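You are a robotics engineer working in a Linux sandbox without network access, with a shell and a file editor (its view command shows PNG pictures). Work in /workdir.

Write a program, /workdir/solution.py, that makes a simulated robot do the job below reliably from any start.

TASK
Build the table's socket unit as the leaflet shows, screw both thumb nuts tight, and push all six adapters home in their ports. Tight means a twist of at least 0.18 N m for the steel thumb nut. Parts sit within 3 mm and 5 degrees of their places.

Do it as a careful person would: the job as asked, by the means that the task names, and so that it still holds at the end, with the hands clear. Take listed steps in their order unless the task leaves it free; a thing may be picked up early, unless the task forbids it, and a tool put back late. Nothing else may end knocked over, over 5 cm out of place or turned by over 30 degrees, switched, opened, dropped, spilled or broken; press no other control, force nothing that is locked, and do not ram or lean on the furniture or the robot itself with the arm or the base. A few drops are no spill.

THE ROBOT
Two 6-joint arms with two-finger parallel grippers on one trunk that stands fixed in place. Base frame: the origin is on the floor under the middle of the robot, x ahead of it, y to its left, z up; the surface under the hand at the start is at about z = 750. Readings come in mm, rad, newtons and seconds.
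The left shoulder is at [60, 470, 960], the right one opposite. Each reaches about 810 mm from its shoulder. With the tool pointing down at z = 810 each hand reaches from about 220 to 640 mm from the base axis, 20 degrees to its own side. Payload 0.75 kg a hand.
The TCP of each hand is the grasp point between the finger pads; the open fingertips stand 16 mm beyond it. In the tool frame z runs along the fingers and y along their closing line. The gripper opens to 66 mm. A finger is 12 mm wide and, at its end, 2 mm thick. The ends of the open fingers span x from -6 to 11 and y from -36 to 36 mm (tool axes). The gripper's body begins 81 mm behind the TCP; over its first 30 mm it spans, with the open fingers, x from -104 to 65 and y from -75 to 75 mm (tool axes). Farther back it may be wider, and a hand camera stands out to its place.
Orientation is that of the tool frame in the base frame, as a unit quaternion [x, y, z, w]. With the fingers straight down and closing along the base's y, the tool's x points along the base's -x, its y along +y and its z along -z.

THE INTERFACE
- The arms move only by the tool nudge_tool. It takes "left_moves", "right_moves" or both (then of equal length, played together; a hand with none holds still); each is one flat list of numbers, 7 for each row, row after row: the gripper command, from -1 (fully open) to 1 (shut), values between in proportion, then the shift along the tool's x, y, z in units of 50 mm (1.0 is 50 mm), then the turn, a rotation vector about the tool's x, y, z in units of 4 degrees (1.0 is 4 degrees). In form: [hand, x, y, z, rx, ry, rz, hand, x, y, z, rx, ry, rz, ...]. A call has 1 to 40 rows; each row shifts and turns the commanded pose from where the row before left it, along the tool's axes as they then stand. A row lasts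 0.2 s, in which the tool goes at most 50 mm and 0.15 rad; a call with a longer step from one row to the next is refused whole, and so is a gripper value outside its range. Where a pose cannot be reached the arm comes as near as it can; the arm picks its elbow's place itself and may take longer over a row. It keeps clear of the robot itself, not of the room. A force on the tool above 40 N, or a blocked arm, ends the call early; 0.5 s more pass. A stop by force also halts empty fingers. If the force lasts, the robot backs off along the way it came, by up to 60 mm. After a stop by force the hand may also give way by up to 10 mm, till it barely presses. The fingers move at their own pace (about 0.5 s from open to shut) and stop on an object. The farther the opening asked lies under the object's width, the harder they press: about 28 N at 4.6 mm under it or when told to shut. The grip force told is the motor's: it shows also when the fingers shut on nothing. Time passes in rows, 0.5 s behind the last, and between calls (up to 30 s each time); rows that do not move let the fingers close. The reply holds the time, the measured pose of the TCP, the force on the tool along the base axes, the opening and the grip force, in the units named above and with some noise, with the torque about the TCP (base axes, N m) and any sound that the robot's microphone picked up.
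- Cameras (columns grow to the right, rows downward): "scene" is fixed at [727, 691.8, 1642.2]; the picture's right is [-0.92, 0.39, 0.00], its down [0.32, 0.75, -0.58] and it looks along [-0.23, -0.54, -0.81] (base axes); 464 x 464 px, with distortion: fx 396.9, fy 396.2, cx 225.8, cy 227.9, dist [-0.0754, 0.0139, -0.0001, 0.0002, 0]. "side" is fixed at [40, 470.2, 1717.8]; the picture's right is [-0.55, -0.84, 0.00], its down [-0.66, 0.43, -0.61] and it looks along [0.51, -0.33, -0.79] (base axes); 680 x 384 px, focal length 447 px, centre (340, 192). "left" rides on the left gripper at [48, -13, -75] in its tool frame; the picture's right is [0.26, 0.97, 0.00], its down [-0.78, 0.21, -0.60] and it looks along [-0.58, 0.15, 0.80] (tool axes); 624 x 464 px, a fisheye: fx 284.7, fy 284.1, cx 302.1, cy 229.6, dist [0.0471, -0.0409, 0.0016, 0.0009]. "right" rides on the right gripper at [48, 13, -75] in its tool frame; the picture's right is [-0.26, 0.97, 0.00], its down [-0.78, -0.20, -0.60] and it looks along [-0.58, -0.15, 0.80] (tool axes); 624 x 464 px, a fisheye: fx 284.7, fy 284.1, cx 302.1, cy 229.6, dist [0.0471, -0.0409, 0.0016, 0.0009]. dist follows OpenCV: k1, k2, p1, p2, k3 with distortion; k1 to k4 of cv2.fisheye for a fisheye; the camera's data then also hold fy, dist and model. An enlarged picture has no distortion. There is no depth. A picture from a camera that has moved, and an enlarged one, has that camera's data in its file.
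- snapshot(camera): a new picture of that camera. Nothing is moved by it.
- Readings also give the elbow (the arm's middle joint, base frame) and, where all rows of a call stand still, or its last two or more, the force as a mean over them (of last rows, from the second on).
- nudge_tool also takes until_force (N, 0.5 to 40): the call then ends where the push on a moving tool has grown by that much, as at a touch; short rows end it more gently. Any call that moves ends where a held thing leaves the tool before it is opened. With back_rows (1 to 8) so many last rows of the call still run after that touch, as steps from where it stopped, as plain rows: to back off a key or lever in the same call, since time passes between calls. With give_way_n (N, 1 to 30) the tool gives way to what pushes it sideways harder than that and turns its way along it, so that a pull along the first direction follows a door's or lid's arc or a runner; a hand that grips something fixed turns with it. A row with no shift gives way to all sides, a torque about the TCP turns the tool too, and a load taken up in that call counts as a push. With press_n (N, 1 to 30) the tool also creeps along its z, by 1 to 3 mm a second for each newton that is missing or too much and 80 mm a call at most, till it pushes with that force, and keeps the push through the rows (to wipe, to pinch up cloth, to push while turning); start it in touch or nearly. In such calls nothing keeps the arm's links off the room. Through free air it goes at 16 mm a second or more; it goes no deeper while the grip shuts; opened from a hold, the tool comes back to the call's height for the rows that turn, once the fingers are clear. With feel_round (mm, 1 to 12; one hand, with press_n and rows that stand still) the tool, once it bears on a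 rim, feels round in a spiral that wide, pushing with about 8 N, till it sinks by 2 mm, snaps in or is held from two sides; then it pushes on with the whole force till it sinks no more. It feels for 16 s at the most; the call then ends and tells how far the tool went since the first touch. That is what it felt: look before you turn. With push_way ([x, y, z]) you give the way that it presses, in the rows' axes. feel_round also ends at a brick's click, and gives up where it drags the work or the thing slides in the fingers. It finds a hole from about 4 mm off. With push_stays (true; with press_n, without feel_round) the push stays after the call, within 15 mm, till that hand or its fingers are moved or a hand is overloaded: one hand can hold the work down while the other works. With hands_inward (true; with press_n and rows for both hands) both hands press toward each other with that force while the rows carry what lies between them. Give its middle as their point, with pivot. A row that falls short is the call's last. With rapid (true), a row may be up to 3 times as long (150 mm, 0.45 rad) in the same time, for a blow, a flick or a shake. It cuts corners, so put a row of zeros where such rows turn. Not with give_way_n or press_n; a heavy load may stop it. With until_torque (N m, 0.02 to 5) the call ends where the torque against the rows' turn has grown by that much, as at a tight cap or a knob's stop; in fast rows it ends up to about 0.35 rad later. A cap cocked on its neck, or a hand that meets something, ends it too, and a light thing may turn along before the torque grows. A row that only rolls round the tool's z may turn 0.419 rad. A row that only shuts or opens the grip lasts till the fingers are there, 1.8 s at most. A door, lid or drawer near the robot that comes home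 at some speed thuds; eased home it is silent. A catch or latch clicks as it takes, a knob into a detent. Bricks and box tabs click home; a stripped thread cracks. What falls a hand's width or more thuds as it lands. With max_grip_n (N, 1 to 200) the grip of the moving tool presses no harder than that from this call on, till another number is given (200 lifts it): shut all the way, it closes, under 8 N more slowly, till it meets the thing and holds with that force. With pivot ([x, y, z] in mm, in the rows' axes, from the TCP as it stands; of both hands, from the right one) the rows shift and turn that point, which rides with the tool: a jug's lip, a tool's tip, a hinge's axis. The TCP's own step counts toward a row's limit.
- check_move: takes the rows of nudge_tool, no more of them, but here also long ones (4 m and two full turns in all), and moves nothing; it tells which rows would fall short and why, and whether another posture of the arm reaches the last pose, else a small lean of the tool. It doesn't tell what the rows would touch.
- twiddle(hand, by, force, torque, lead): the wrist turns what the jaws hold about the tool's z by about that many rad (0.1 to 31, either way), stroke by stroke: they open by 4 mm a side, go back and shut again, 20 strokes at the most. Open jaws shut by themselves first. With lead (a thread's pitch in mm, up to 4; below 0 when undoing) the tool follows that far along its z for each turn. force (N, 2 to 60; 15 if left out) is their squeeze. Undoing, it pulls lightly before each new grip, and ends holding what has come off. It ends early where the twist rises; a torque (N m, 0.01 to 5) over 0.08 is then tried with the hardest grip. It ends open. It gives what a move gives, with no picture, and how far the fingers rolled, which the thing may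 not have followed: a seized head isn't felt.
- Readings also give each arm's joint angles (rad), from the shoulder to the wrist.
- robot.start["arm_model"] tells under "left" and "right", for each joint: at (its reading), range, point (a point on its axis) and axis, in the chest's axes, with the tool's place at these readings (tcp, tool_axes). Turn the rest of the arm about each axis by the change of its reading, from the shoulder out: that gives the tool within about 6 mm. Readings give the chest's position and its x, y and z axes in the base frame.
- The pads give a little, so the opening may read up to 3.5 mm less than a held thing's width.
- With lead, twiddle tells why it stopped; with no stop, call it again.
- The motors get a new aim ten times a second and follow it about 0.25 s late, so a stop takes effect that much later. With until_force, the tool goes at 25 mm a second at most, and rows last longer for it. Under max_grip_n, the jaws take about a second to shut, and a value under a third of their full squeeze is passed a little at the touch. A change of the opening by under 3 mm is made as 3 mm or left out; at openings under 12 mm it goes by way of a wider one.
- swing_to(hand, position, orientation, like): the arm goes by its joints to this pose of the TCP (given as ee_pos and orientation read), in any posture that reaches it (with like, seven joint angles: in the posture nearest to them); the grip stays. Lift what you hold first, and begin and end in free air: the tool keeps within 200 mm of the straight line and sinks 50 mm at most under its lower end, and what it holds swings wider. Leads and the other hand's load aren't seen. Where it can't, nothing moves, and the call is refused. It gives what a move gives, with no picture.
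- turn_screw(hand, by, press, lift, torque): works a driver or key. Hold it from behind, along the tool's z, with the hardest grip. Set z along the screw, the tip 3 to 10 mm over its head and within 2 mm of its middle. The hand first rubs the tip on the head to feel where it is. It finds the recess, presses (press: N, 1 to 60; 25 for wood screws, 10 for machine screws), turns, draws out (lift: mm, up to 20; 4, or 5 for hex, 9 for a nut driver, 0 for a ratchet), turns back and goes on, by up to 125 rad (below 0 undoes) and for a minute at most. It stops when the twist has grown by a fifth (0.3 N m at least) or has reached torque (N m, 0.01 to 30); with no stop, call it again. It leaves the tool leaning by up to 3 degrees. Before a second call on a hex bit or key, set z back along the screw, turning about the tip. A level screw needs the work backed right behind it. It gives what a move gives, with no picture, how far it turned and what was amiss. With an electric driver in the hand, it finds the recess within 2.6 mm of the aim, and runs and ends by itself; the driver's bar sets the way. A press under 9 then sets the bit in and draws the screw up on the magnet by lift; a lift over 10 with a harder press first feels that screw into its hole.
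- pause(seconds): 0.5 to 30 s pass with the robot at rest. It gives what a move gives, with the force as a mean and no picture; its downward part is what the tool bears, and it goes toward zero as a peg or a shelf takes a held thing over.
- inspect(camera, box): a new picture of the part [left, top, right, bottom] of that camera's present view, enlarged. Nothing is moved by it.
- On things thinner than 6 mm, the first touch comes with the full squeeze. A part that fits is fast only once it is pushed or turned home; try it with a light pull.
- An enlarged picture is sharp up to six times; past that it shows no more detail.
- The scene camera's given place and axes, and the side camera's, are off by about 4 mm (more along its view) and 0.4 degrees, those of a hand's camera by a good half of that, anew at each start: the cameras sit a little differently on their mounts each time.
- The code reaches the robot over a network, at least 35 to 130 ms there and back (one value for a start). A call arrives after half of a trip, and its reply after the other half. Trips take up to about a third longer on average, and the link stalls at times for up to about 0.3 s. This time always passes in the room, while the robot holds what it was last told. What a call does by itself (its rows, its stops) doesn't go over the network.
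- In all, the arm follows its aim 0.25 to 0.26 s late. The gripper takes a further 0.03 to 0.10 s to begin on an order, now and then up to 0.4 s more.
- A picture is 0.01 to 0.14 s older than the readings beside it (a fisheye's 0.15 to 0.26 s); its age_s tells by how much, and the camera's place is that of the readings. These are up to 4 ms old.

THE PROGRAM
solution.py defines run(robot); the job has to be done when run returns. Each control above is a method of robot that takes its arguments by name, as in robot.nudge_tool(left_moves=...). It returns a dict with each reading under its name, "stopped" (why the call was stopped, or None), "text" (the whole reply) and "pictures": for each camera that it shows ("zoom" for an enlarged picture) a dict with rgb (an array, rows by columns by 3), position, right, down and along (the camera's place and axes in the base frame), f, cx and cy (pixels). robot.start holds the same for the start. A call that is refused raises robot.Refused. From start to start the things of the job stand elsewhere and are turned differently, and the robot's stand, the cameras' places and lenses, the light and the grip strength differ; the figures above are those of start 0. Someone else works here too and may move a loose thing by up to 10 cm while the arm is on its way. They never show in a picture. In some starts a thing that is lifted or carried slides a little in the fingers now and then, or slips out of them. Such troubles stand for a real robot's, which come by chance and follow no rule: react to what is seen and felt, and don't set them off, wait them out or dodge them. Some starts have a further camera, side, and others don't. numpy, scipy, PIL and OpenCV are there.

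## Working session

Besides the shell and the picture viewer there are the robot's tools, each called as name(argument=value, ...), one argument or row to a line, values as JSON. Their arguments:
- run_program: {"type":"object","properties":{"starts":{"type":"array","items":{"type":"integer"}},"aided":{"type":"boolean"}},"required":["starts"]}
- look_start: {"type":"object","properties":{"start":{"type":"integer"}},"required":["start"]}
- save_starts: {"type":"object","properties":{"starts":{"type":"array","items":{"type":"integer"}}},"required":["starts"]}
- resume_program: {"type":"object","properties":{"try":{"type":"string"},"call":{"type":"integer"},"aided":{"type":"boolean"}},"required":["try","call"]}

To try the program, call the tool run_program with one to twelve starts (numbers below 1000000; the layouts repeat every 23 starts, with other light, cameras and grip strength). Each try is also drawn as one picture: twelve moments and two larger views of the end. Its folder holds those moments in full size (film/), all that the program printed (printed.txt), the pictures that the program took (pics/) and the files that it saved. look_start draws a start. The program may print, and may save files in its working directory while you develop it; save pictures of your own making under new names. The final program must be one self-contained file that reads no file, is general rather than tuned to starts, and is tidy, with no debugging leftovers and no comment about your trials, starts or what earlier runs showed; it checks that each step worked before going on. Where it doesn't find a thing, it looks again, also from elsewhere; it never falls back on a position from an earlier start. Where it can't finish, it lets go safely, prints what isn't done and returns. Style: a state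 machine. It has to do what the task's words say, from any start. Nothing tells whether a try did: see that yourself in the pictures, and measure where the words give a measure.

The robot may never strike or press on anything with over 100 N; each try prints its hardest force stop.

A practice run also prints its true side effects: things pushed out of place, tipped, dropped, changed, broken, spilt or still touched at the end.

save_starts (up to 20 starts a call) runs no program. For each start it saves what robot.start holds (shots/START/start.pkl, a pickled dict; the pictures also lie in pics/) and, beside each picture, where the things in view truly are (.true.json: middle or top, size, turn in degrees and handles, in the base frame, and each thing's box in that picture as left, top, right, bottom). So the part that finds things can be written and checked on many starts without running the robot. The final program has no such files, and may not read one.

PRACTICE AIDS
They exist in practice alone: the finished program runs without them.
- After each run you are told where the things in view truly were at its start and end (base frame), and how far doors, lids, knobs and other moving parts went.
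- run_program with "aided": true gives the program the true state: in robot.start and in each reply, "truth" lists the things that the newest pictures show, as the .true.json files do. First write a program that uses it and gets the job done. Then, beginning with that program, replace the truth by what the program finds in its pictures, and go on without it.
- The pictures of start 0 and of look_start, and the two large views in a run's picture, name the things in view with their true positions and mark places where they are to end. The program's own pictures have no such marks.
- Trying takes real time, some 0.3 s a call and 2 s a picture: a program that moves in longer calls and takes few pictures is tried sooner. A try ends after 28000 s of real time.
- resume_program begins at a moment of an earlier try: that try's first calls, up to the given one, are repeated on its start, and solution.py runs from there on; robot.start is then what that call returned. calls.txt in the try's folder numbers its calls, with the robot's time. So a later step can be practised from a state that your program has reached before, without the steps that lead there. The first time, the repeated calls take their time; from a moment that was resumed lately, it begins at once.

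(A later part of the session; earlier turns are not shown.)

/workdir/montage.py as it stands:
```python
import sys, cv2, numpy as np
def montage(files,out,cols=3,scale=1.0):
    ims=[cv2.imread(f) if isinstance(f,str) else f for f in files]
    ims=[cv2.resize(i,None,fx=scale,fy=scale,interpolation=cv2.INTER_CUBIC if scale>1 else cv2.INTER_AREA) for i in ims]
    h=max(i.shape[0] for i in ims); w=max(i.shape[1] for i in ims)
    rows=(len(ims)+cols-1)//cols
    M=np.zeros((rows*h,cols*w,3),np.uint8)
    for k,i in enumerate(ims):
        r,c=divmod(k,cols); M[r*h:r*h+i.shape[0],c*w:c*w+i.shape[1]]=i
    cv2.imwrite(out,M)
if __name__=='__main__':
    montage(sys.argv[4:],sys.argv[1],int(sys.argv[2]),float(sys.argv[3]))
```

```bash
cd /workdir && python3 dev/lg.py 030_start94 1530 1593 -housing; python3 dev/lg.py 030_start94 1380 1500 '+red plug' +press +snap +seat| head -30
```

```text
== 030_start94
1531.8 crept [-1.1 -0.7 0.8] [-0.1 -0.1 0.4] rel [-0.8 1.2 22.8] r[-0.0 0.1 0.3]
1531.8 #210 load sup 0.69 n 51 change [-0.8 -0.2 -3.1] r[0.3 -1.7 1.2] w 9.9 T[511 46 847] y-89 t2
1531.8 seat rel [-1.9 1.1 25.4] r[0.7 -1.5 -0.7]
1533.9 crept [0.2 -1.5 -0.2] [-0.2 0.2 0.2] rel [-1.6 -0.1 17.7] r[0.2 0.1 0.2]
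1534.9 crept [1 -1 0.9] [0 -0.1 0] rel [-1 -1 15.9] r[-0.0 -0.0 -0.0]
1536.1 crept [1 -1 1.2] [0 0 -0.2] rel [-1 -1 13.2] r[0.0 -0.0 -0.1]
1537.5 crept [0.8 -1 0.6] [0 0 -0.3] rel [-1 -0.9 8.6] r[-0.0 0 -0.2]
1539.3 press 3 rel [-0.2 -1.5 7.8] r[0.2 -0.5 -0.3] F [7 4 7]
1541.1 press 6 rel [-0.2 -1.8 7.6] r[0.4 -0.5 -0.6] F [0 0 11]
1543 press 9 rel [-0.4 -1.7 7.5] r[0.2 -0.7 -0.4] F [10 7 14]
1559.8 ! went [-1.9 -2.1 -0.8]
1559.8 feel rel [-2.6 0.7 6.5] r[-0.0 -0.5 1.3] F [1 1 11]
1564.6 crept [1 0.3 2.8] [0.3 -0.3 -0.1] rel [0.4 -1.2 24.9] r[-0.2 -0.3 -0.1]
1564.6 #212 load sup 0.79 n 52 change [-1.4 0.1 -0.9] r[0.6 3.5 -0.2] w 9.9 T[513 48 847] y-89 t10
1564.6 seat rel [-0.6 -1.6 26.5] r[-0.9 3.1 -0.4]
1566.4 crept [0.1 0.6 0.8] [0 0.4 -0.3] rel [0.6 0.1 18.8] r[0.4 0.0 -0.3]
1567.6 crept [-0.2 0 -1.3] [0 0.3 0] rel [0 0.3 13.7] r[0.2 -0.0 -0.0]
1568.6 crept [-0.1 0.1 1] [0.3 0.2 0] rel [0.2 0.2 13.1] r[0.1 -0.2 -0.0]
1570 crept [0.3 -0.6 0.3] [0.2 0.1 -0.1] rel [-0.5 -0.2 8.4] r[0.1 -0.1 -0.1]
1571.8 press 3 rel [0.1 -0.9 8.3] r[-0.0 -0.3 -0.3] F [6 3 7]
1573.6 press 6 rel [0.2 -1.1 8.1] r[0.5 -0.4 -0.4] F [-14 -11 13]
1575.5 press 9 rel [0.3 -1.4 8] r[0.5 -0.5 -0.5] F [0 -1 14]
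1592.2 ! went [1.7 1.2 -1]
1592.2 feel rel [1 -3.2 7.1] r[0.7 -0.1 -2.0] F [3 3 11]
== 030_start94
1390.9 press 4 at [330 244 760] F [-1 1 18]
1395.7 [825] TAKE red plug left w36 40H>50L to [513 120]
1400.8 #185 red plug sup 0.91 n 199 moved [-0.7 -0.2 -1.0] [-0.6 -0.7 -1.1] T[322 234 761] y-30 t90
1409.1 [834] INSERT red plug left w36 52L>52L to [513 120]
1418.2 seat rel [0.7 0.4 32.5] r[-0.1 0.0 -0.0]
1425.1 press 3 rel [1.1 0.4 15.9] r[-0.1 0.0 0.0] F [-2 4 6]
1426.9 press 6 rel [1.3 0.3 13.5] r[0.1 0.2 0.2] F [0 2 7]
1428.7 press 10 rel [1.4 0.3 6.3] r[0.1 0.2 0.3] F [1 0 12]
1430.5 ! nudge_tool heard: snap
1430.5 press 10 rel [0.8 0.1 1.3] r[-0.0 -0.1 0.2] F [0 1 13]
1430.5 seat rel [0.4 0.2 1.1] r[-0.3 0.3 -0.4]
1436.6 [854] CHECK red plug
1436.6 #193 red plug sup 0.91 n 137 moved [-0.0 -0.0 0.0] [0 0 0] T[513 122 813] y90 t0
1459.8 seat rel [-1.8 -0.2 19.3] r[0.0 0.2 -0.1]
1466.5 press 3 rel [0.4 -0.7 5.8] r[0.5 -0.5 -0.5] F [12 10 5]
1468.3 press 6 rel [0.3 -0.5 4.1] r[0.3 -0.5 -0.2] F [15 12 7]
1470.1 press 10 rel [0.4 -0.6 2.8] r[0.4 -0.5 -0.3] F [0 -1 14]
1471.9 press 10 rel [0.4 -0.6 2.7] r[0.4 -0.5 -0.3] F [2 1 15]
1473.7 ! nudge_tool heard: snap
1473.7 press 15 rel [-0.3 -0.3 -1.6] r[0.1 -0.6 -0.3] F [10 8 17]
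1473.7 seat rel [0.3 -0.4 -1.7] r[-0.0 0.6 -0.5]
1499 seat rel [0.2 -0.2 23.7] r[-0.4 0.5 -0.7]
```

```bash
cd /workdir && sed -n 60,257p src/20_shapes.py; python3 dev/lg.py 030_start94 1478 1531 -housing
```

```text
        limits = np.array([np.add(low, radius), np.subtract(high, radius)], float)
        for along in range(3):
            first, second = (along + 1) % 3, (along + 2) % 3
            for i, j in itertools.product((0, 1), repeat=2):
                face_a, face_b = np.eye(3)[first] * (2 * i - 1), np.eye(3)[second] * (2 * j - 1)
                if foot or min(face_a[2], face_b[2]) >= 0:
                    ends = limits.copy()
                    ends[:, first], ends[:, second] = limits[i, first], limits[j, second]
                    self.edge(ends[0], ends[1], face_a, face_b, tint, radius, trim=0.5)
        for signs in itertools.product((-1, 1), (-1, 1), (-1, 1) if foot else (1,)):
            if radius > 2:
                middle = np.where(np.array(signs) < 0, *limits)
                self._corners.append(np.r_[middle, signs, radius, TINTS.index(tint)])
        self.solid(np.add(low, 0.45 * radius), np.subtract(high, 0.45 * radius))
        self.boxes.append((np.array(low, float), np.array(high, float)))

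    def done(self, own_solids=None):
        """own_solids are those that hide its own edges, if it has windows."""
        self.own_solids = self.solids if own_solids is None else own_solids
        rows = np.array(self._rows)
        self.points, self.along = rows[:, 0:3], rows[:, 3:6]
        self.face_a, self.face_b = rows[:, 6:9], rows[:, 9:12]
        self.radius, self.flat, self.tint = rows[:, 12], rows[:, 13] > 0, rows[:, 14].astype(int)
        self.corners = np.reshape(self._corners, (-1, 8))
        return self

    def _round_corners(self, eye):
        view = unit(eye - self.corners[:, :3])[:, None]
        first = unit(np.cross(view, (0.3, 0.5, 0.8)))
        out = WAYS[:, :1] * first + WAYS[:, 1:] * np.cross(view, first)
        corner, way = np.nonzero((out * self.corners[:, None, 3:6] > 0).all(2))
        out, rows = out[corner, way], self.corners[corner]
        return (rows[:, :3] + rows[:, 6:7] * out, np.cross(view[corner, 0], out), out, rows[:, 7].astype(int),
                np.zeros(len(rows), bool))

    def seen_from(self, eye):
        """The edges that face an eye: points, their ways, outward ways, tints, and which are creases."""
        view = unit(eye - self.points)
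        a, b = (self.face_a * view).sum(1), (self.face_b * view).sum(1)
        rod = ~self.face_a.any(1)
        crease = (a > 0) & (b > 0) & ~self.flat
        keep = np.where(self.flat, a > 0.12, np.maximum(a, b) > 0.03) | rod
        keep &= ~(crease & (self.radius > 1.0))
        out = np.cross(self.along, view)
        keep &= np.arange(len(keep)) * 0.618 % 1 < 1.15 * np.linalg.norm(out, axis=1)
        out = unit(out)
        lean = np.where(self.flat[:, None], self.face_b, self.face_a + self.face_b)
        out *= np.where(rod, np.sign(self.radius), np.sign((out * lean).sum(1)))[:, None]
        offset = np.where(crease[:, None], unit(lean), out)
        points = self.points + offset * np.abs(self.radius)[:, None]
        rows = points[keep], self.along[keep], out[keep], self.tint[keep], crease[keep]
        return tuple(map(np.concatenate, zip(rows, self._round_corners(eye)))) if len(self.corners) else rows


def hidden(eye, points, solids):
    """Which points have one of the convex solids between them and the eye."""
    out = np.zeros(len(points), bool)
    for planes in solids:
        at_point = points @ planes[:, :3].T + planes[:, 3]
        slope = (planes[:, :3] @ eye + planes[:, 3]) - at_point
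        crossing = -at_point / np.where(np.abs(slope) < 1e-9, 1e-9, slope)
        enter = np.where(slope < 0, crossing, 0).max(1)
        leave = np.where(slope < 0, 1, crossing).min(1)
        out |= np.maximum(enter, 0) < np.minimum(leave, 1)
    return out


# The housing's axes: origin on the table under its middle, x toward the orange bay, z up.
BAYS = {"black": -110.7, "white": -70.8, "red": -21.9, "blue": 18.0, "green": 48.9, "yellow": 79.8,
        "orange": 110.7}
MODULE_WIDTH = {colour: 45.0 if colour in ("white", "red") else 27.0 for colour in BAYS}
BAY_FLOOR, RIM, STUD_X, COLLAR_TOP, ROOF_TOP, STUD_TOP = 8.0, 25.1, 142.9, 37.5, 42.5, 59.6
LABEL_Y, LABEL_Z = -38.15, 3.6


def housing_shape(bays=True):
    shape = Shape(4.0)
    shape.block((-162.4, -44.8, 0), (162.4, 44.8, 3.3), foot=False)
    shape.block((-153.5, -26.15, 3.3), (153.5, 26.15, RIM), foot=False)
    for colour, x in BAYS.items():
        half = MODULE_WIDTH[colour] / 2
        if bays:
            shape.mark(x, 0, half + 0.7, 23.25, RIM)
        if colour != "black":
            shape.mark(x, LABEL_Y, half - 1.93, 5.1, LABEL_Z, "light" if colour == "white" else colour)
    for x in (-STUD_X, STUD_X):
        shape.rod(x, 0, RIM + 1, COLLAR_TOP, 7.0)
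        shape.rod(x, 0, COLLAR_TOP + 4, STUD_TOP - 1, 3.0)
        shape.ring(x, 0, COLLAR_TOP, 7.0)
    return shape.done()


# A module's axes: origin in the middle of its foot, x along the row of bays.
MODULE_DEPTH, SHOULDER, MODULE_TOP, HEAD_DEPTH = 45.0, 30.0, 42.0, 39.0
PORTS = {"blue": (6.9, 3.5), "green": (8.3, 3.4), "yellow": (7.2, 5.0)}
PIN_X = 9.5


def tint_of(colour):
    return colour if colour in HUES else "any"


def module_shape(colour):
    shape, x, y = Shape(1.5), MODULE_WIDTH[colour] / 2, MODULE_DEPTH / 2
    shape.block((-x, -y, 0), (x, y, SHOULDER), tint_of(colour), 1.8)
    shape.block((2 - x, -HEAD_DEPTH / 2, SHOULDER - 2), (x - 2, HEAD_DEPTH / 2, MODULE_TOP), tint_of(colour), 1.8, False)
    if colour in PORTS:
        shape.mark(0, 0, *PORTS[colour], MODULE_TOP)
    elif colour == "orange":
        shape.ring(0, 0, MODULE_TOP, 2.25, "dark")
    elif colour == "black":
        shape.ring(0, 0, MODULE_TOP + 0.3, 9.1, count=24)
        shape.ring(0, 0, MODULE_TOP + 2.2, 6.9, "red", 24)
    else:
        for side in (-1, 1):
            shape.ring(side * PIN_X, 0, MODULE_TOP, 2.9, "dark", 16)
    return shape.done()


# A plug's axes: origin in the middle of the face that meets the module, z up its body.
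Plug = namedtuple("Plug", "width depth height tip")
PLUGS = {"white": Plug(36, 22, 42, 19), "red": Plug(36, 22, 42, 19), "blue": Plug(18, 9, 40, 9),
         "green": Plug(21, 11, 50, 9), "yellow": Plug(19, 17, 40, 13), "orange": Plug(16, 12, 36, 14)}
CHARGERS = ("white", "red")


def plug_shape(colour):
    shape, (width, depth, height, tip) = Shape(1.3), PLUGS[colour]
    shape.block((-width / 2, -depth / 2, 0), (width / 2, depth / 2, height), tint_of(colour), 3.0)
    shape.band(width + 0.3, depth + 0.3, 0.74 * height - 0.85, 0.74 * height + 0.85, 3.0, tint_of(colour))
    if colour in CHARGERS:
        for side in (-1, 1):
            shape.rod(side * PIN_X, 0, 2.5 - tip, -1, 1.9)
    return shape.done()


# A thumb nut's axes: origin in the middle of its hub's underside, z up through the head.
NUT_RADIUS, NUT_HEIGHT, HUB_RADIUS, HUB_HEIGHT, BORE = 13.0, 16.0, 7.8, 4.5, 3.35


def nut_shape():
    shape = Shape(1.2)
    shape.rod(0, 0, HUB_HEIGHT + 1.5, NUT_HEIGHT - 1.5, NUT_RADIUS - 0.2)
    shape.rod(0, 0, 0.5, HUB_HEIGHT - 0.5, HUB_RADIUS)
    shape.ring(0, 0, NUT_HEIGHT, BORE, "dark", 32)
    shape.ring(0, 0, NUT_HEIGHT, NUT_RADIUS - 0.85, count=44, flat=False)
    shape.ring(0, 0, HUB_HEIGHT + 0.4, NUT_RADIUS - 0.5, count=28, face=-Z, flat=False)
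    shape.ring(0, 0, 0, HUB_RADIUS, count=20, face=-Z, flat=False)
    shape.boxes.append((np.array([-12.0, -12.0, 0.0]), np.array([12.0, 12.0, NUT_HEIGHT])))
    return shape.done()


# The hood's axes: like the housing's, with the origin at the level of its lower edges.
HOOD_X, HOOD_Y, HOOD_TOP, HOOD_ROOF, HOOD_RIM = 156.6, 29.5, 20.7, 4.5, 9.0


def hood_pieces():
    """The hood's rims and ribs, and its two sides, as boxes."""
    roof, inner = HOOD_TOP - HOOD_ROOF, HOOD_Y - HOOD_RIM
    edges = [-HOOD_X, *(x + side * (MODULE_WIDTH[colour] / 2 - 1) for colour, x in BAYS.items() for side in (-1, 1)), HOOD_X]
    pieces = [((left, -inner, roof), (right, inner, HOOD_TOP)) for left, right in zip(edges[::2], edges[1::2])]
    for near, far in ((-HOOD_Y, -inner), (inner, HOOD_Y)):
        pieces.append(((-HOOD_X, near, 0), (HOOD_X, far, HOOD_TOP)))
    return pieces


def hood_shape():
    shape, roof, inner = Shape(1.5), HOOD_TOP - HOOD_ROOF, HOOD_Y - HOOD_RIM
    shape.block((-HOOD_X, -HOOD_Y, roof), (HOOD_X, HOOD_Y, HOOD_TOP), foot=False)
    for side in (-1, 1):
        shape.edge((-HOOD_X, side * HOOD_Y, 0), (HOOD_X, side * HOOD_Y, 0), side * Y, -Z, "dark")
        shape.ring(side * STUD_X, 0, HOOD_TOP, 4.0, count=16)
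        for colour, x in BAYS.items():
            half = MODULE_WIDTH[colour] / 2 - 1
            shape.edge((x - half, side * inner, HOOD_TOP), (x + half, side * inner, HOOD_TOP), Z, -side * Y)
            for z, face in ((HOOD_TOP, Z), (roof, -Z)):
                shape.edge((x + side * half, -inner, z), (x + side * half, inner, z), face, -side * X, "dark")
    shape.solids = []
    shape.solid((-HOOD_X, -HOOD_Y, 0), (HOOD_X, HOOD_Y, HOOD_TOP))
    shape.boxes = [(np.array([-HOOD_X, -HOOD_Y, 0]), np.array([HOOD_X, HOOD_Y, HOOD_TOP]))]
    return shape.done([box_planes(np.add(low, 0.05) * (1, 1, 0) + (0, 0, roof + 0.05), np.subtract(high, 0.05))
                       for low, high in hood_pieces()])


# One finger in the tool's axes, its y counted outward from half the opening.
FINGER_PIECES = [
    [(x, y, z) for xs, ys, z in (((-4.5, 5.5), (0, 2), 16), ((-20, 19), (4.5, 20), -39))
     for x in xs for y in ys],
    [(x, y, z) for xs, ys, z in (((-20, 19), (4.5, 20), -39), ((-24, 28), (5.5, 23), -50),
                                 ((-25, 29), (6, 23), -60), ((-19, 19), (7, 23), -81))
     for x in xs for y in ys]]
FINGER_SOLIDS = [hull_planes(np.array(piece) * (1, side, 1), 1.5) for side in (-1, 1) for piece in FINGER_PIECES]


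def finger_solids(opening):
    sides = (-1, -1, 1, 1)
    fingers = [planes_in(shift(y=side * opening / 2), planes) for side, planes in zip(sides, FINGER_SOLIDS)]
    return fingers + [box_planes((-28, -75, -105), (28, 75, -79))]
== 030_start94
1479.3 [887] CHECK blue plug
1479.3 #202 blue plug sup 0.63 n 83 moved [0 -0.0 0.0] [0 0 -0.1] T[513 82 815] y-90 t0
1479.3 #202 height -0.3 T[513 82 815] y-90 t0
1479.3 [889] TAKE green plug right w11 45L>45L to [512 50]
1483.8 #203 green plug sup 0.90 n 58 moved [-1.6 0.5 -0.0] [0.9 -0.1 -2.5] T[542 -254 795] y-88 t0
1488 crept [-0.3 -0.5 -1.2] [-0.2 0.3 -0.2]
1489 shut 9.9 30
1491.9 #204 load sup 0.59 n 63 change [0.2 0.3 0] r[0.5 0.1 -0.7] w 9.9 T[541 -254 838] y-88 t1
1491.9 #205 load sup 0.69 n 56 change [-0.1 0 0.1] r[0.2 -0.0 0.0] w 9.9 T[541 -254 838] y-88 t1
1491.9 [899] INSERT green plug right w11 45L>45L to [512 50]
1496 #206 load sup 0.75 n 42 change [-1.3 -0.4 4.1] r[-0.1 5.4 -0.2] w 9.9 T[510 52 871] y-90 t1
1499 crept [0.1 -0.2 1.7] [0.2 -0.2 0.1] at [512 50 824]
1499 #207 load sup 0.55 n 53 change [0 0.1 -0.1] r[-0.1 0.1 0.3] w 9.9 T[512 47 847] y-91 t5
1499 #208 load sup 0.68 n 51 change [-0.4 0.1 0.6] r[0.8 0.5 -0.0] w 9.9 T[512 47 847] y-91 t5
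1499 seat rel [0.2 -0.2 23.7] r[-0.4 0.5 -0.7]
1501.3 crept [-1.3 0.1 1.5] [0 -0.1 -0.1] rel [0.1 1.3 19.5] r[-0.1 0.0 -0.1]
1502.6 crept [-1 -0.1 -0.9] [0 0 0] rel [-0.2 1 14.1] r[0.0 0.0 0.0]
1503.6 crept [0.2 -0.2 -0.1] [-0.1 0.1 0.1] rel [-0.2 -0.1 11.9] r[0.0 0.1 0.0]
1505 crept [0.6 0.2 0.5] [0.1 -0.2 0] rel [0.2 -0.7 8.6] r[-0.1 -0.1 0.0]
1506.8 press 3 rel [-0.1 -0.9 6.6] r[0.4 -0.3 -0.4] F [5 3 6]
1508.6 press 6 rel [-0.3 -1.1 6.4] r[0.6 -0.2 -0.3] F [-9 -7 11]
1510.4 press 9 rel [0.3 -1.3 6.4] r[0.6 -0.5 -0.6] F [8 5 13]
1527.2 ! went [-0.2 1.6 -1.2]
1527.2 feel rel [1 -2 5.2] r[0.1 0.3 -2.5] F [2 1 11]
```

```bash
cd /workdir/dev && cat crop.py; python3 crop.py 4 030_start94:206,207,208,210,212,214,216,218
```

```text
"crop.py cols RUN:idx,idx : zoom on the best fit of each picture, plain and with overlay"
from hz import *
from dv import overlay
from montage import montage
ims=[]
for a in sys.argv[2:]:
    run,idx=a.split(':'); L=loadpics(run)
    for i in map(int,idx.split(',')):
        P=L[i]; sh,pose=P.fits[0]; px=P.pixels(apply(pose,sh.points)); c=(px.min(0)+px.max(0))/2; h=(px.max(0)-px.min(0)).max()*0.62; s=190/h
        for items in([],[(sh,pose)]):
            im=overlay(P,items,s); im=cv2.getRectSubPix(im,(380,380),tuple(map(float,(c+.5)*s))); cv2.putText(im,f'{run[-7:]} {i}',(5,18),0,0.55,(0,255,255),1); ims.append(im)
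montage(ims,'/workdir/v/m.png',int(sys.argv[1]),1.0)
```

View /workdir/v/m.png

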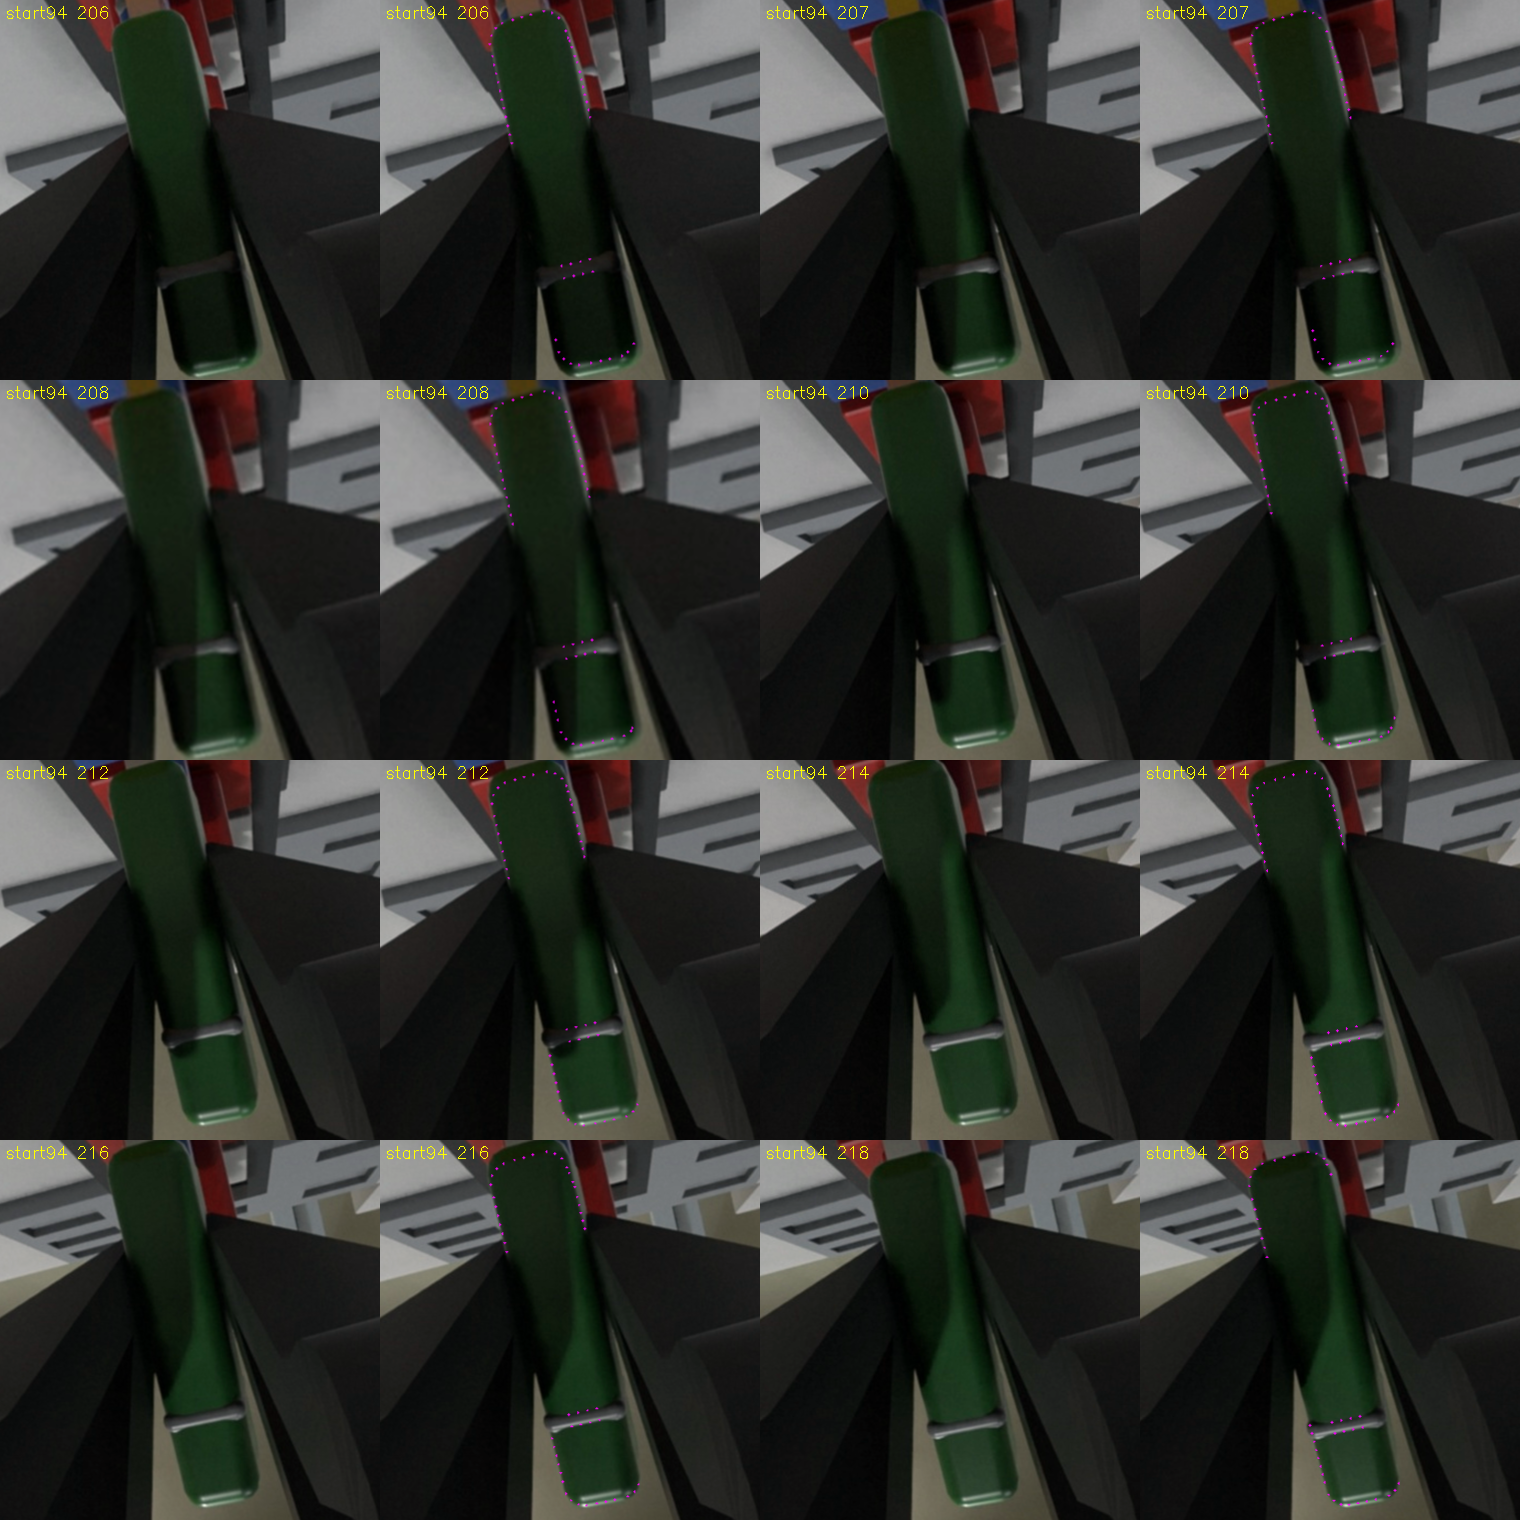

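```bash
cd /workdir && cat src/30_vision.py; cat dev/h2.py; cat dev/hz.py | head -70
```

```text
# ---------------------------------------------------------------- pictures and edge fitting

class Picture:
    """One picture with its lens. Colours are scaled so that the table top is about (1, 1, 1)."""

    def __init__(self, data, table_colour=None):
        self.f, self.fy = data["f"], data.get("fy", data["f"])
        self.centre = np.array([data["cx"], data["cy"]], float)
        self.lens, self.dist = data.get("model"), data.get("dist")
        axes = np.c_[data["right"], data["down"], data["along"]]
        self.told_pose = frame(Rotation.from_matrix(axes).as_matrix(), data["position"])
        self.pose = self.told_pose
        self.doubt = spread(self.pose, 0.4, 5.0)
        self.blockers = []
        rgb = np.asarray(data["rgb"], np.float32)
        self.table_colour = self._grey(rgb) if table_colour is None else table_colour
        self.rgb = cv2.GaussianBlur(rgb, (0, 0), 0.6) / self.table_colour
        self.size = np.array(rgb.shape[1::-1])

    @staticmethod
    def _grey(rgb):
        pixels = rgb[::4, ::4].reshape(-1, 3)
        top = pixels.max(1)
        pixels = pixels[(top - pixels.min(1) < 0.22 * top) & (top > 0.55 * np.percentile(top, 97))]
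        return np.median(pixels, axis=0).astype(np.float32) if len(pixels) > 50 else np.float32([140] * 3)

    def project(self, points):
        """Pixels of points given in the camera's axes."""
        xy, z = points[..., :2], points[..., 2:]
        if self.lens == "fisheye":
            radius = np.linalg.norm(xy, axis=-1, keepdims=True) + 1e-9
            angle = np.arctan2(radius, z)
            flat = xy / radius * angle * np.polyval([*self.dist[::-1], 1], angle ** 2)
        else:
            flat = xy / np.maximum(z, 1e-3)
            if self.lens:
                flat = flat * np.polyval([*self.dist[1::-1], 1], np.minimum((flat ** 2).sum(-1, keepdims=True), 1))
        return self.centre + flat * (self.f, self.fy)

    def pixels(self, points):
        return self.project(apply(inverse(self.pose), points))

    def rays(self, pixels):
        """Directions of pixels, in the room's axes."""
        flat = (np.asarray(pixels, float) - self.centre) / (self.f, self.fy)
        bent = np.linalg.norm(flat, axis=-1, keepdims=True) + 1e-9
        true = bent
        if self.lens:
            terms = [*(self.dist[::-1] if self.lens == "fisheye" else self.dist[1::-1]), 1]
            for _ in range(8):
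                true = bent / np.polyval(terms, true ** 2)
        angle = true if self.lens == "fisheye" else np.arctan(true)
        return np.concatenate([flat / bent * np.sin(angle), np.cos(angle)], -1) @ self.pose[:3, :3].T

    def on_level(self, pixels, z):
        """Where pixels meet the level z."""
        rays, eye = self.rays(pixels), self.pose[:3, 3]
        return eye + rays * (z - eye[2]) / np.minimum(rays[..., 2:], -0.02)

    def inside(self, pixels, margin=3):
        ok = ((pixels > margin) & (pixels < self.size - 1 - margin)).all(-1)
        if self.lens == "fisheye":
            ok &= np.linalg.norm(pixels - self.centre, axis=-1) < 1.07 * self.f
        return ok

    def shows(self, points, solids=()):
        """Which points of the room lie in the picture with nothing known before them."""
        local = apply(inverse(self.pose), points)
        return ((local[:, 2] > 5) & self.inside(self.project(local))
                & ~hidden(np.zeros(3), local, self.blockers) & ~hidden(self.pose[:3, 3], points, solids))

    def colours(self, pixels):
        grid = np.asarray(pixels, np.float32)
        flat = grid.reshape(-1, grid.shape[-2], 2)
        return cv2.remap(self.rgb, flat, None, cv2.INTER_LINEAR,
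                         borderMode=cv2.BORDER_REPLICATE).reshape(*grid.shape[:-1], 3)


def hue_and_depth(rgb):
    """Hue in degrees, and how deep the colour is (0 for grey)."""
    shape = rgb.shape[:-1]
    hsv = cv2.cvtColor(np.ascontiguousarray(rgb, np.float32).reshape(1, -1, 3), cv2.COLOR_RGB2HSV)[0]
    return hsv[:, 0].reshape(shape), (hsv[:, 1] * hsv[:, 2] / (hsv[:, 2] + 0.08)).reshape(shape)


def likeness(hue, depth, colour):
    """From 0 to 1: how well a hue and depth fit one of the parts' colours."""
    width = 14 if colour in ("red", "orange", "yellow") else 32
    off = np.abs((hue - HUES[colour] + 180) % 360 - 180)
    return np.clip((width - off) / (0.35 * width), 0, 1) * np.clip((depth - 0.14) / 0.14, 0, 1)


def edge_candidates(picture, pixels, normals, tints, creases, window, count=4):
    """Steps in colour along each normal: their offsets in pixels, and their strengths from 0 to 1."""
    step = 0.5 if window < 6 else 1.0
    reach = np.arange(-window - 3, window + 3.01, step)
    line = pixels[:, None] + reach[None, :, None] * normals[:, None]
    side = normals[:, None, ::-1] * (1.3, -1.3)
    profile = (picture.colours(line - side) + picture.colours(line) + picture.colours(line + side)) / 3
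    near, far = round(1 / step), round(2 / step)
    size = profile.shape[1] - 2 * far
    middle, before, after = (profile[:, k:k + size] for k in (far, 0, 2 * far))
    change = np.linalg.norm(profile[:, far + near:far + near + size] - profile[:, far - near:far - near + size], axis=2)
    contrast = change / (0.035 + 0.06 * middle.mean(2))
    strength = contrast ** 2 / (1 + contrast ** 2)
    hue, depth = hue_and_depth(profile)
    for index in np.unique(tints):
        rows, tint = tints == index, TINTS[index]
        if tint in HUES:
            like = likeness(hue[rows], depth[rows], tint)
            inner, outer = like[:, :size], like[:, 2 * far:]
            strength[rows] *= 0.02 + inner * np.where(creases[rows, None], 0.7 * outer, 1 - 0.65 * outer)
        elif tint != "any":
            rises = after[rows].sum(2) > before[rows].sum(2)
            strength[rows] *= np.where(creases[rows, None] | (rises == (tint == "dark")), 1, 0.1)
    left, mid, right = change[:, :-2], change[:, 1:-1], change[:, 2:]
    strength = np.where((mid > left) & (mid >= right), strength[:, 1:-1], 0)
    offsets = reach[far + 1:-far - 1] + 0.5 * step * (left - right) / np.minimum(left - 2 * mid + right, -1e-6)
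    best = np.argsort(-strength, axis=1)[:, :count]
    return np.take_along_axis(offsets, best, 1), np.take_along_axis(strength, best, 1)


Fit = namedtuple("Fit", "pose doubt support count evidence")
Fit.__doc__ = """A fitted pose and its covariance, the share of the edges in view that were found,
their number, and the information that the picture alone gives."""
NO_FIT = Fit(None, None, 0.0, 0, None)
EDGE_NOISE = 1.5


def uncrowded(pixels, cell=5):
    """Picks one of the pixels in each small square of the picture."""
    picked = np.zeros(len(pixels), bool)
    picked[np.unique(pixels // cell @ (1, 1000), return_index=True)[1]] = True
    return picked


def fit_shape(picture, shape, pose, doubt, solids=(), tries=40, widest=45.0):
    """Moves a shape from a guessed pose in the room till its edges lie on the picture's.

    doubt is the covariance of the guess against the camera; solids may hide parts of the shape."""
    to_camera = inverse(picture.pose)
    first = local = to_camera @ pose
    columns = np.linalg.cholesky(carried(to_camera, doubt) + np.diag([1e-12] * 3 + [1e-8] * 3))
    blockers = picture.blockers + [planes_in(to_camera, planes) for planes in solids]
    random = np.random.default_rng(0)
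    z, window = np.zeros(6), None
    for stage in range(6):
        eye = inverse(local)[:3, 3]
        points, along, out, tints, creases = shape.seen_from(eye)
        spots = apply(local, points)
        pixels = picture.project(spots)
        keep = (spots[:, 2] > 5) & picture.inside(pixels)
        keep[keep] = uncrowded(pixels[keep])
        keep[keep] = ~hidden(eye, points[keep], shape.own_solids)
        keep[keep] = ~hidden(np.zeros(3), spots[keep], blockers)
        if keep.sum() < 8:
            return Fit(pose, doubt, 0.0, 0, np.zeros((6, 6)))
        spots, pixels, tints, creases = spots[keep], pixels[keep], tints[keep], creases[keep]
        slope = np.stack([picture.project(spots + 0.01 * axis) - pixels for axis in (X, Y, Z)], -1) / 0.01
        way, outward = (np.einsum("nij,nj->ni", slope, v[keep] @ local[:3, :3].T) for v in (along, out))
        normals = unit(way[:, ::-1] * (1, -1))
        normals *= np.where((normals * outward).sum(1) < 0, -1, 1)[:, None]
        pull = np.einsum("ni,nij->nj", normals, slope)
        plain = np.c_[np.cross(spots, pull), pull]
        rows = plain @ columns
        if window is None:
            window = float(np.clip(2.2 * np.percentile(np.linalg.norm(rows, axis=1), 70), 3.0, widest))
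        offsets, strengths = edge_candidates(picture, pixels, normals, tints, creases, window)
        starts = np.zeros((1, 6))
        if window > 5 and stage < 2:
            scale = 1.0 if stage == 0 else window / (2.2 * np.percentile(np.linalg.norm(rows, axis=1), 70))
            starts = np.r_[starts, random.normal(size=(tries, 6)) * min(scale, 1.0)]
        step, weights = settle_edges(rows, offsets, strengths, z, starts, window)
        z = z + step
        local = small_move(columns @ z) @ first
        if window <= 3.0 and stage > 0 and np.abs(rows @ step).max() < 1.0:
            break
        window = max(3.0, window / 2.5)
    information = (rows.T * weights) @ rows / EDGE_NOISE ** 2
    left = columns @ np.linalg.inv(information + np.eye(6)) @ columns.T
    back = adjoint(to_camera)
    evidence = back.T @ ((plain.T * weights) @ plain) @ back / EDGE_NOISE ** 2
    return Fit(picture.pose @ local, carried(picture.pose, left), float(weights.mean()), len(weights), evidence)


def settle_edges(rows, offsets, strengths, z, starts, window):
    """From several starts, the step that lays most edge points on candidates, and each point's weight."""
    steps = starts.copy()
    products = (rows[:, :, None] * rows[:, None, :]).reshape(len(rows), 36)
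    blur = max(window / 3.5, 0.8)
    last = max(window / 12, 0.8)
    while True:
        for _ in range(4):
            miss = offsets[None] - (steps @ rows.T)[:, :, None]
            near = strengths[None] * np.exp(-0.5 * np.minimum((miss / blur) ** 2, 30))
            total = near.sum(2)
            weights = total / (total + 0.15)
            mean_miss = (near * miss).sum(2) / (total + 1e-9)
            noise = max(EDGE_NOISE, 1.5 * blur) ** 2
            normal = (weights @ products).reshape(-1, 6, 6) / noise + np.eye(6)
            pull = (weights * mean_miss) @ rows / noise - (z + steps)
            steps = steps + np.linalg.solve(normal, pull[:, :, None])[:, :, 0]
        scores = np.log1p(np.minimum(total, 1) / 0.3).sum(1) - 1.0 * ((z + steps) ** 2).sum(1)
        order = np.argsort(-scores)
        if blur <= last:
            return steps[order[0]], np.minimum(weights[order[0]] * 1.15, 1)
        steps = steps[order[:max(3, len(order) // 3)]]
        blur = max(blur / 1.8, last)


def colour_blobs(picture, colour, least=6):
    """Patches of one of the parts' colours: (middle pixel, area, pixels) for each."""
    if not hasattr(picture, "hues"):
        picture.hues = hue_and_depth(picture.rgb)
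    mask = (likeness(*picture.hues, colour) > 0.6).astype(np.uint8)
    count, labels, stats, middles = cv2.connectedComponentsWithStats(mask, connectivity=4)
    blobs = []
    for k in range(1, count):
        left, top, width, height, area = stats[k]
        if area >= least:
            rows, cols = np.nonzero(labels[top:top + height, left:left + width] == k)
            blobs.append((middles[k], area, np.c_[cols + left, rows + top]))
    return blobs


def label_rows(picture, table_z):
    """Guesses of the housing's pose from rows of coloured patches that are spaced like its labels."""
    patches = {}
    for colour in HUES:
        spots = [picture.on_level(middle, table_z + LABEL_Z) for middle, _, _ in colour_blobs(picture, colour)]
        patches[colour] = np.array([s[:2] for s in spots if 250 < s[0] < 850 and abs(s[1]) < 500]).reshape(-1, 2)
    guesses = []
    for one, two in itertools.combinations(sorted(HUES, key=BAYS.get), 2):
        for a, b in itertools.product(patches[one], patches[two]):
            way = (b - a) / (BAYS[two] - BAYS[one])
            if not 0.75 < norm(way) < 1.3:
                continue
            misses = [np.linalg.norm(spots - (a + way * (BAYS[colour] - BAYS[one])), axis=1).min(initial=99)
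                      for colour, spots in patches.items()]
            score = sum(max(0.0, 1 - miss / 9) for miss in misses)
            if score > 2.3:
                origin = (a + b) / 2 - unit(way) * (BAYS[one] + BAYS[two]) / 2
                pose = shift(*origin, table_z) @ turn(Z, heading(way)) @ shift(y=-LABEL_Y)
                guesses.append((score, pose))
    kept = []
    for _, pose in sorted(guesses, key=lambda guess: -guess[0]):
        if all(norm(pose[:2, 3] - other[:2, 3]) > 15 for other in kept):
            kept.append(pose)
    return kept[:3]
"refit all load pictures of runs from the previous hold; compare with truth"
from tr import *
import re
from dv import overlay
from montage import montage
ims=[]; show=sys.argv[2:]; N=0; T0=time.time(); stats={}
for d in sorted(glob.glob(f'/workdir/runs/{sys.argv[1]}*')):
    run=d.split('/')[-1]; lines=open(d+'/log.txt').read().split('\n'); L=loadpics(run); n=0
    cks=sorted(int(os.path.basename(f)[:4]) for f in glob.glob(d+'/ck/*.pkl')); cur=None
    sh=np.array([float(x) for x in re.search(r'R shift \[([^\]]*)\]','\n'.join(lines)).group(1).split()])
    for l in lines:
        m=re.search(r'\[(\d+)\] ([A-Z_]+) ?(.*)',l)
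        if m: n=int(m.group(1)); state=m.group(2)
        m=re.search(r'#(\d+) load sup ([\d.]+) n (\d+).*TRUE [a-z ]+\[([^\]]*)\] y(\S+) t(\S+)',l)
        if not m: continue
        P=L[int(m.group(1))]; c=max(c for c in cks if c<=n)
        if c!=cur: job=reload_job(run,c); cur=c
        b=job.hands; part=next(p for p in b.parts if L.SH[p.name] is P.fits[0][0]); old=P.fits[0][1]
        P.arm.load=part; keep_=part.pose; part.pose=None; t=time.time(); f=b.fit_load(P); t=time.time()-t; part.pose=keep_
        mid=(part.corners.min(0)+part.corners.max(0))/2; T=np.array([float(x) for x in m.group(4).split(',')])+sh
        e0,e1=apply(old,mid)-T,apply(f.pose,mid)-T; ang=np.degrees(norm(rotvec(inverse(old)@f.pose)))
        stats.setdefault(part.tone if part.tone not in HUES else part.kind,[]).append((f.support,f.count,t))
        if norm(e0-e1)>1.5 or ang>2.5 or f.support<0.62: print(run[-2:],m.group(1),state[:3],part.name,'old',m.group(2),e0.round(),'new %.2f'%f.support,f.count,e1.round(),'ang %.0f'%ang,'tilt %.0f/%s'%(np.degrees(np.arccos(f.pose[2,2].clip(-1,1))),m.group(6)))
        if f'{run[-2:]}:{m.group(1)}' in show: ims.append(overlay(P,[(part.shape,f.pose)]))
for k,v in stats.items(): v=np.array(v); print(k,len(v),'sup',np.percentile(v[:,0],[0,10,50]),'n',np.percentile(v[:,1],[0,10,50]),'t',v[:,2].mean().round(2),v[:,2].max().round(1))
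if ims: montage(ims,'/workdir/v/m.png',2,1.2)
"""dev harness: logs calls, keeps truth, checkpoints"""
import sys,pickle,time,os,glob; sys.path.insert(0,'/workdir'); sys.path.insert(0,'/workdir/dev')
from sol import *
import sol
np.set_printoptions(suppress=True,linewidth=170,precision=2)
def fp(T): return f"{T[:3,3].round(1)} r{np.degrees(rotvec(T)).round(2)}"
class Spy:
    def __init__(s,robot,n=0):
        s._r=robot; s.start=robot.start; s.Refused=robot.Refused; s.n=n; s.log=[]; s.truth={}; s.last=robot.start; s._note(robot.start)
    def _note(s,r):
        t=r.get('truth')
        if t:
            s.raw=t
            th=t['things'] if isinstance(t,dict) and 'things' in t else t
            if isinstance(th,dict): th=[x for v in th.values() for x in (v['things'] if isinstance(v,dict) else v)]
            s.things=th
    def __getattr__(s,name):
        if name.startswith('_') or name in('raw','things'): raise AttributeError(name)
        def f(**kw):
            s.n+=1; r=getattr(s._r,name)(**kw); s.last=r; s._note(r)
            s.log.append((s.n,name,kw,{k:v for k,v in r.items() if k!='pictures'})); return r
        return f
    def __getstate__(s): return {'n':s.n}
    def __setstate__(s,d): s.__dict__.update(d)
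def checkpoint(spy,obj,tag=''):
    os.makedirs('ck',exist_ok=True); pickle.dump(obj,open(f'ck/{spy.n:04d}.pkl','wb')); print(f'[ck {spy.n} t={spy.last.get("time_s")} {tag}]')
def restore(robot,run,n):
    obj=pickle.load(open(f'/workdir/runs/{run}/ck/{n:04d}.pkl','rb')); return obj,Spy(robot,n)
def travel(rig,arm,goal,obst,balls=None,rest=1):
    q=arm.joints_for(goal) if goal.shape==(4,4) else goal
    if not arm.aim_known: rig.sync(arm)
    st=route(arm,arm.joints,q,obst,hand_balls(arm.opening) if balls is None else balls)
    rig.follow(arm,[x for a,b in zip(st,st[1:]) for x in rig.sweep(arm,a,b)],rest)
def view(arm,target,dist,yaw,tilt,up=0.12):
    R=hand_pointing(rad(yaw),rad(tilt))@arm.mount; way=unit(R[:3,2]-up*R[:3,1])
    return frame(R[:3,:3],np.asarray(target)-dist*way)@inverse(arm.mount)
def zoombox(cx,cy,half): return [cx-half,cy-half,cx+half,cy+half]
import traceback,contextlib
HS=housing_shape()
def logged(fn):
    def run(robot):
        with open('log.txt','w',buffering=1) as f, contextlib.redirect_stdout(f):
            t=time.time(); G.clear()
            try: fn(robot)
            except Exception: traceback.print_exc(file=f); G['crash']=1
            finally:
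                if 'spy' in G: pickle.dump(G['spy'].log,open('log.pkl','wb'))
                if 'pics' in G: pickle.dump(G['pics'],open('pics.pkl','wb'))
                print('real %.0f s'%(time.time()-t))
        if 'crash' in G: print('CRASH')
    return run
G={}
def keep(P,tag=''):
    "store a picture compactly"
    import copy; Q=copy.copy(P); Q.rgb=np.clip(P.rgb*P.table_colour,0,255).round().astype(np.uint8); Q.tag=tag; Q.__dict__.pop('hues',None); Q.arm=copy.copy(getattr(P,'arm',None)); Q.arm.camera=None; G.setdefault('pics',[]).append(Q)
class loadpics:
    def __init__(s,run):
        s.L=pickle.load(open(glob.glob(f'/workdir/runs/{run}*/pics.pkl')[0],'rb')); s.SH={p.name:p.shape for p in all_parts()}; s.SH['housing']=housing_shape()
    def __len__(s): return len(s.L)
    def __getitem__(s,i):
        import copy; Q=copy.copy(s.L[i])
        if Q.rgb.ndim<3: Q.rgb=cv2.imdecode(Q.rgb,1)
        Q.fits=[(s.SH.get(a,a) if isinstance(a,str) else a,b) for a,b in getattr(Q,'fits',[])]
        Q.raw=Q.rgb; Q.rgb=Q.rgb.astype(np.float32)/Q.table_colour
        return Q
def sight(rig,arm,box,tag=''):
    P=rig.picture(arm,box); C=rig.calibration
    f=fit_shape(P,HS,C.housing,P.housing_doubt)
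    pre=inverse(C.housing)@f.pose
    if f.support>0.7 and f.count>60: C.add(P,f)
```

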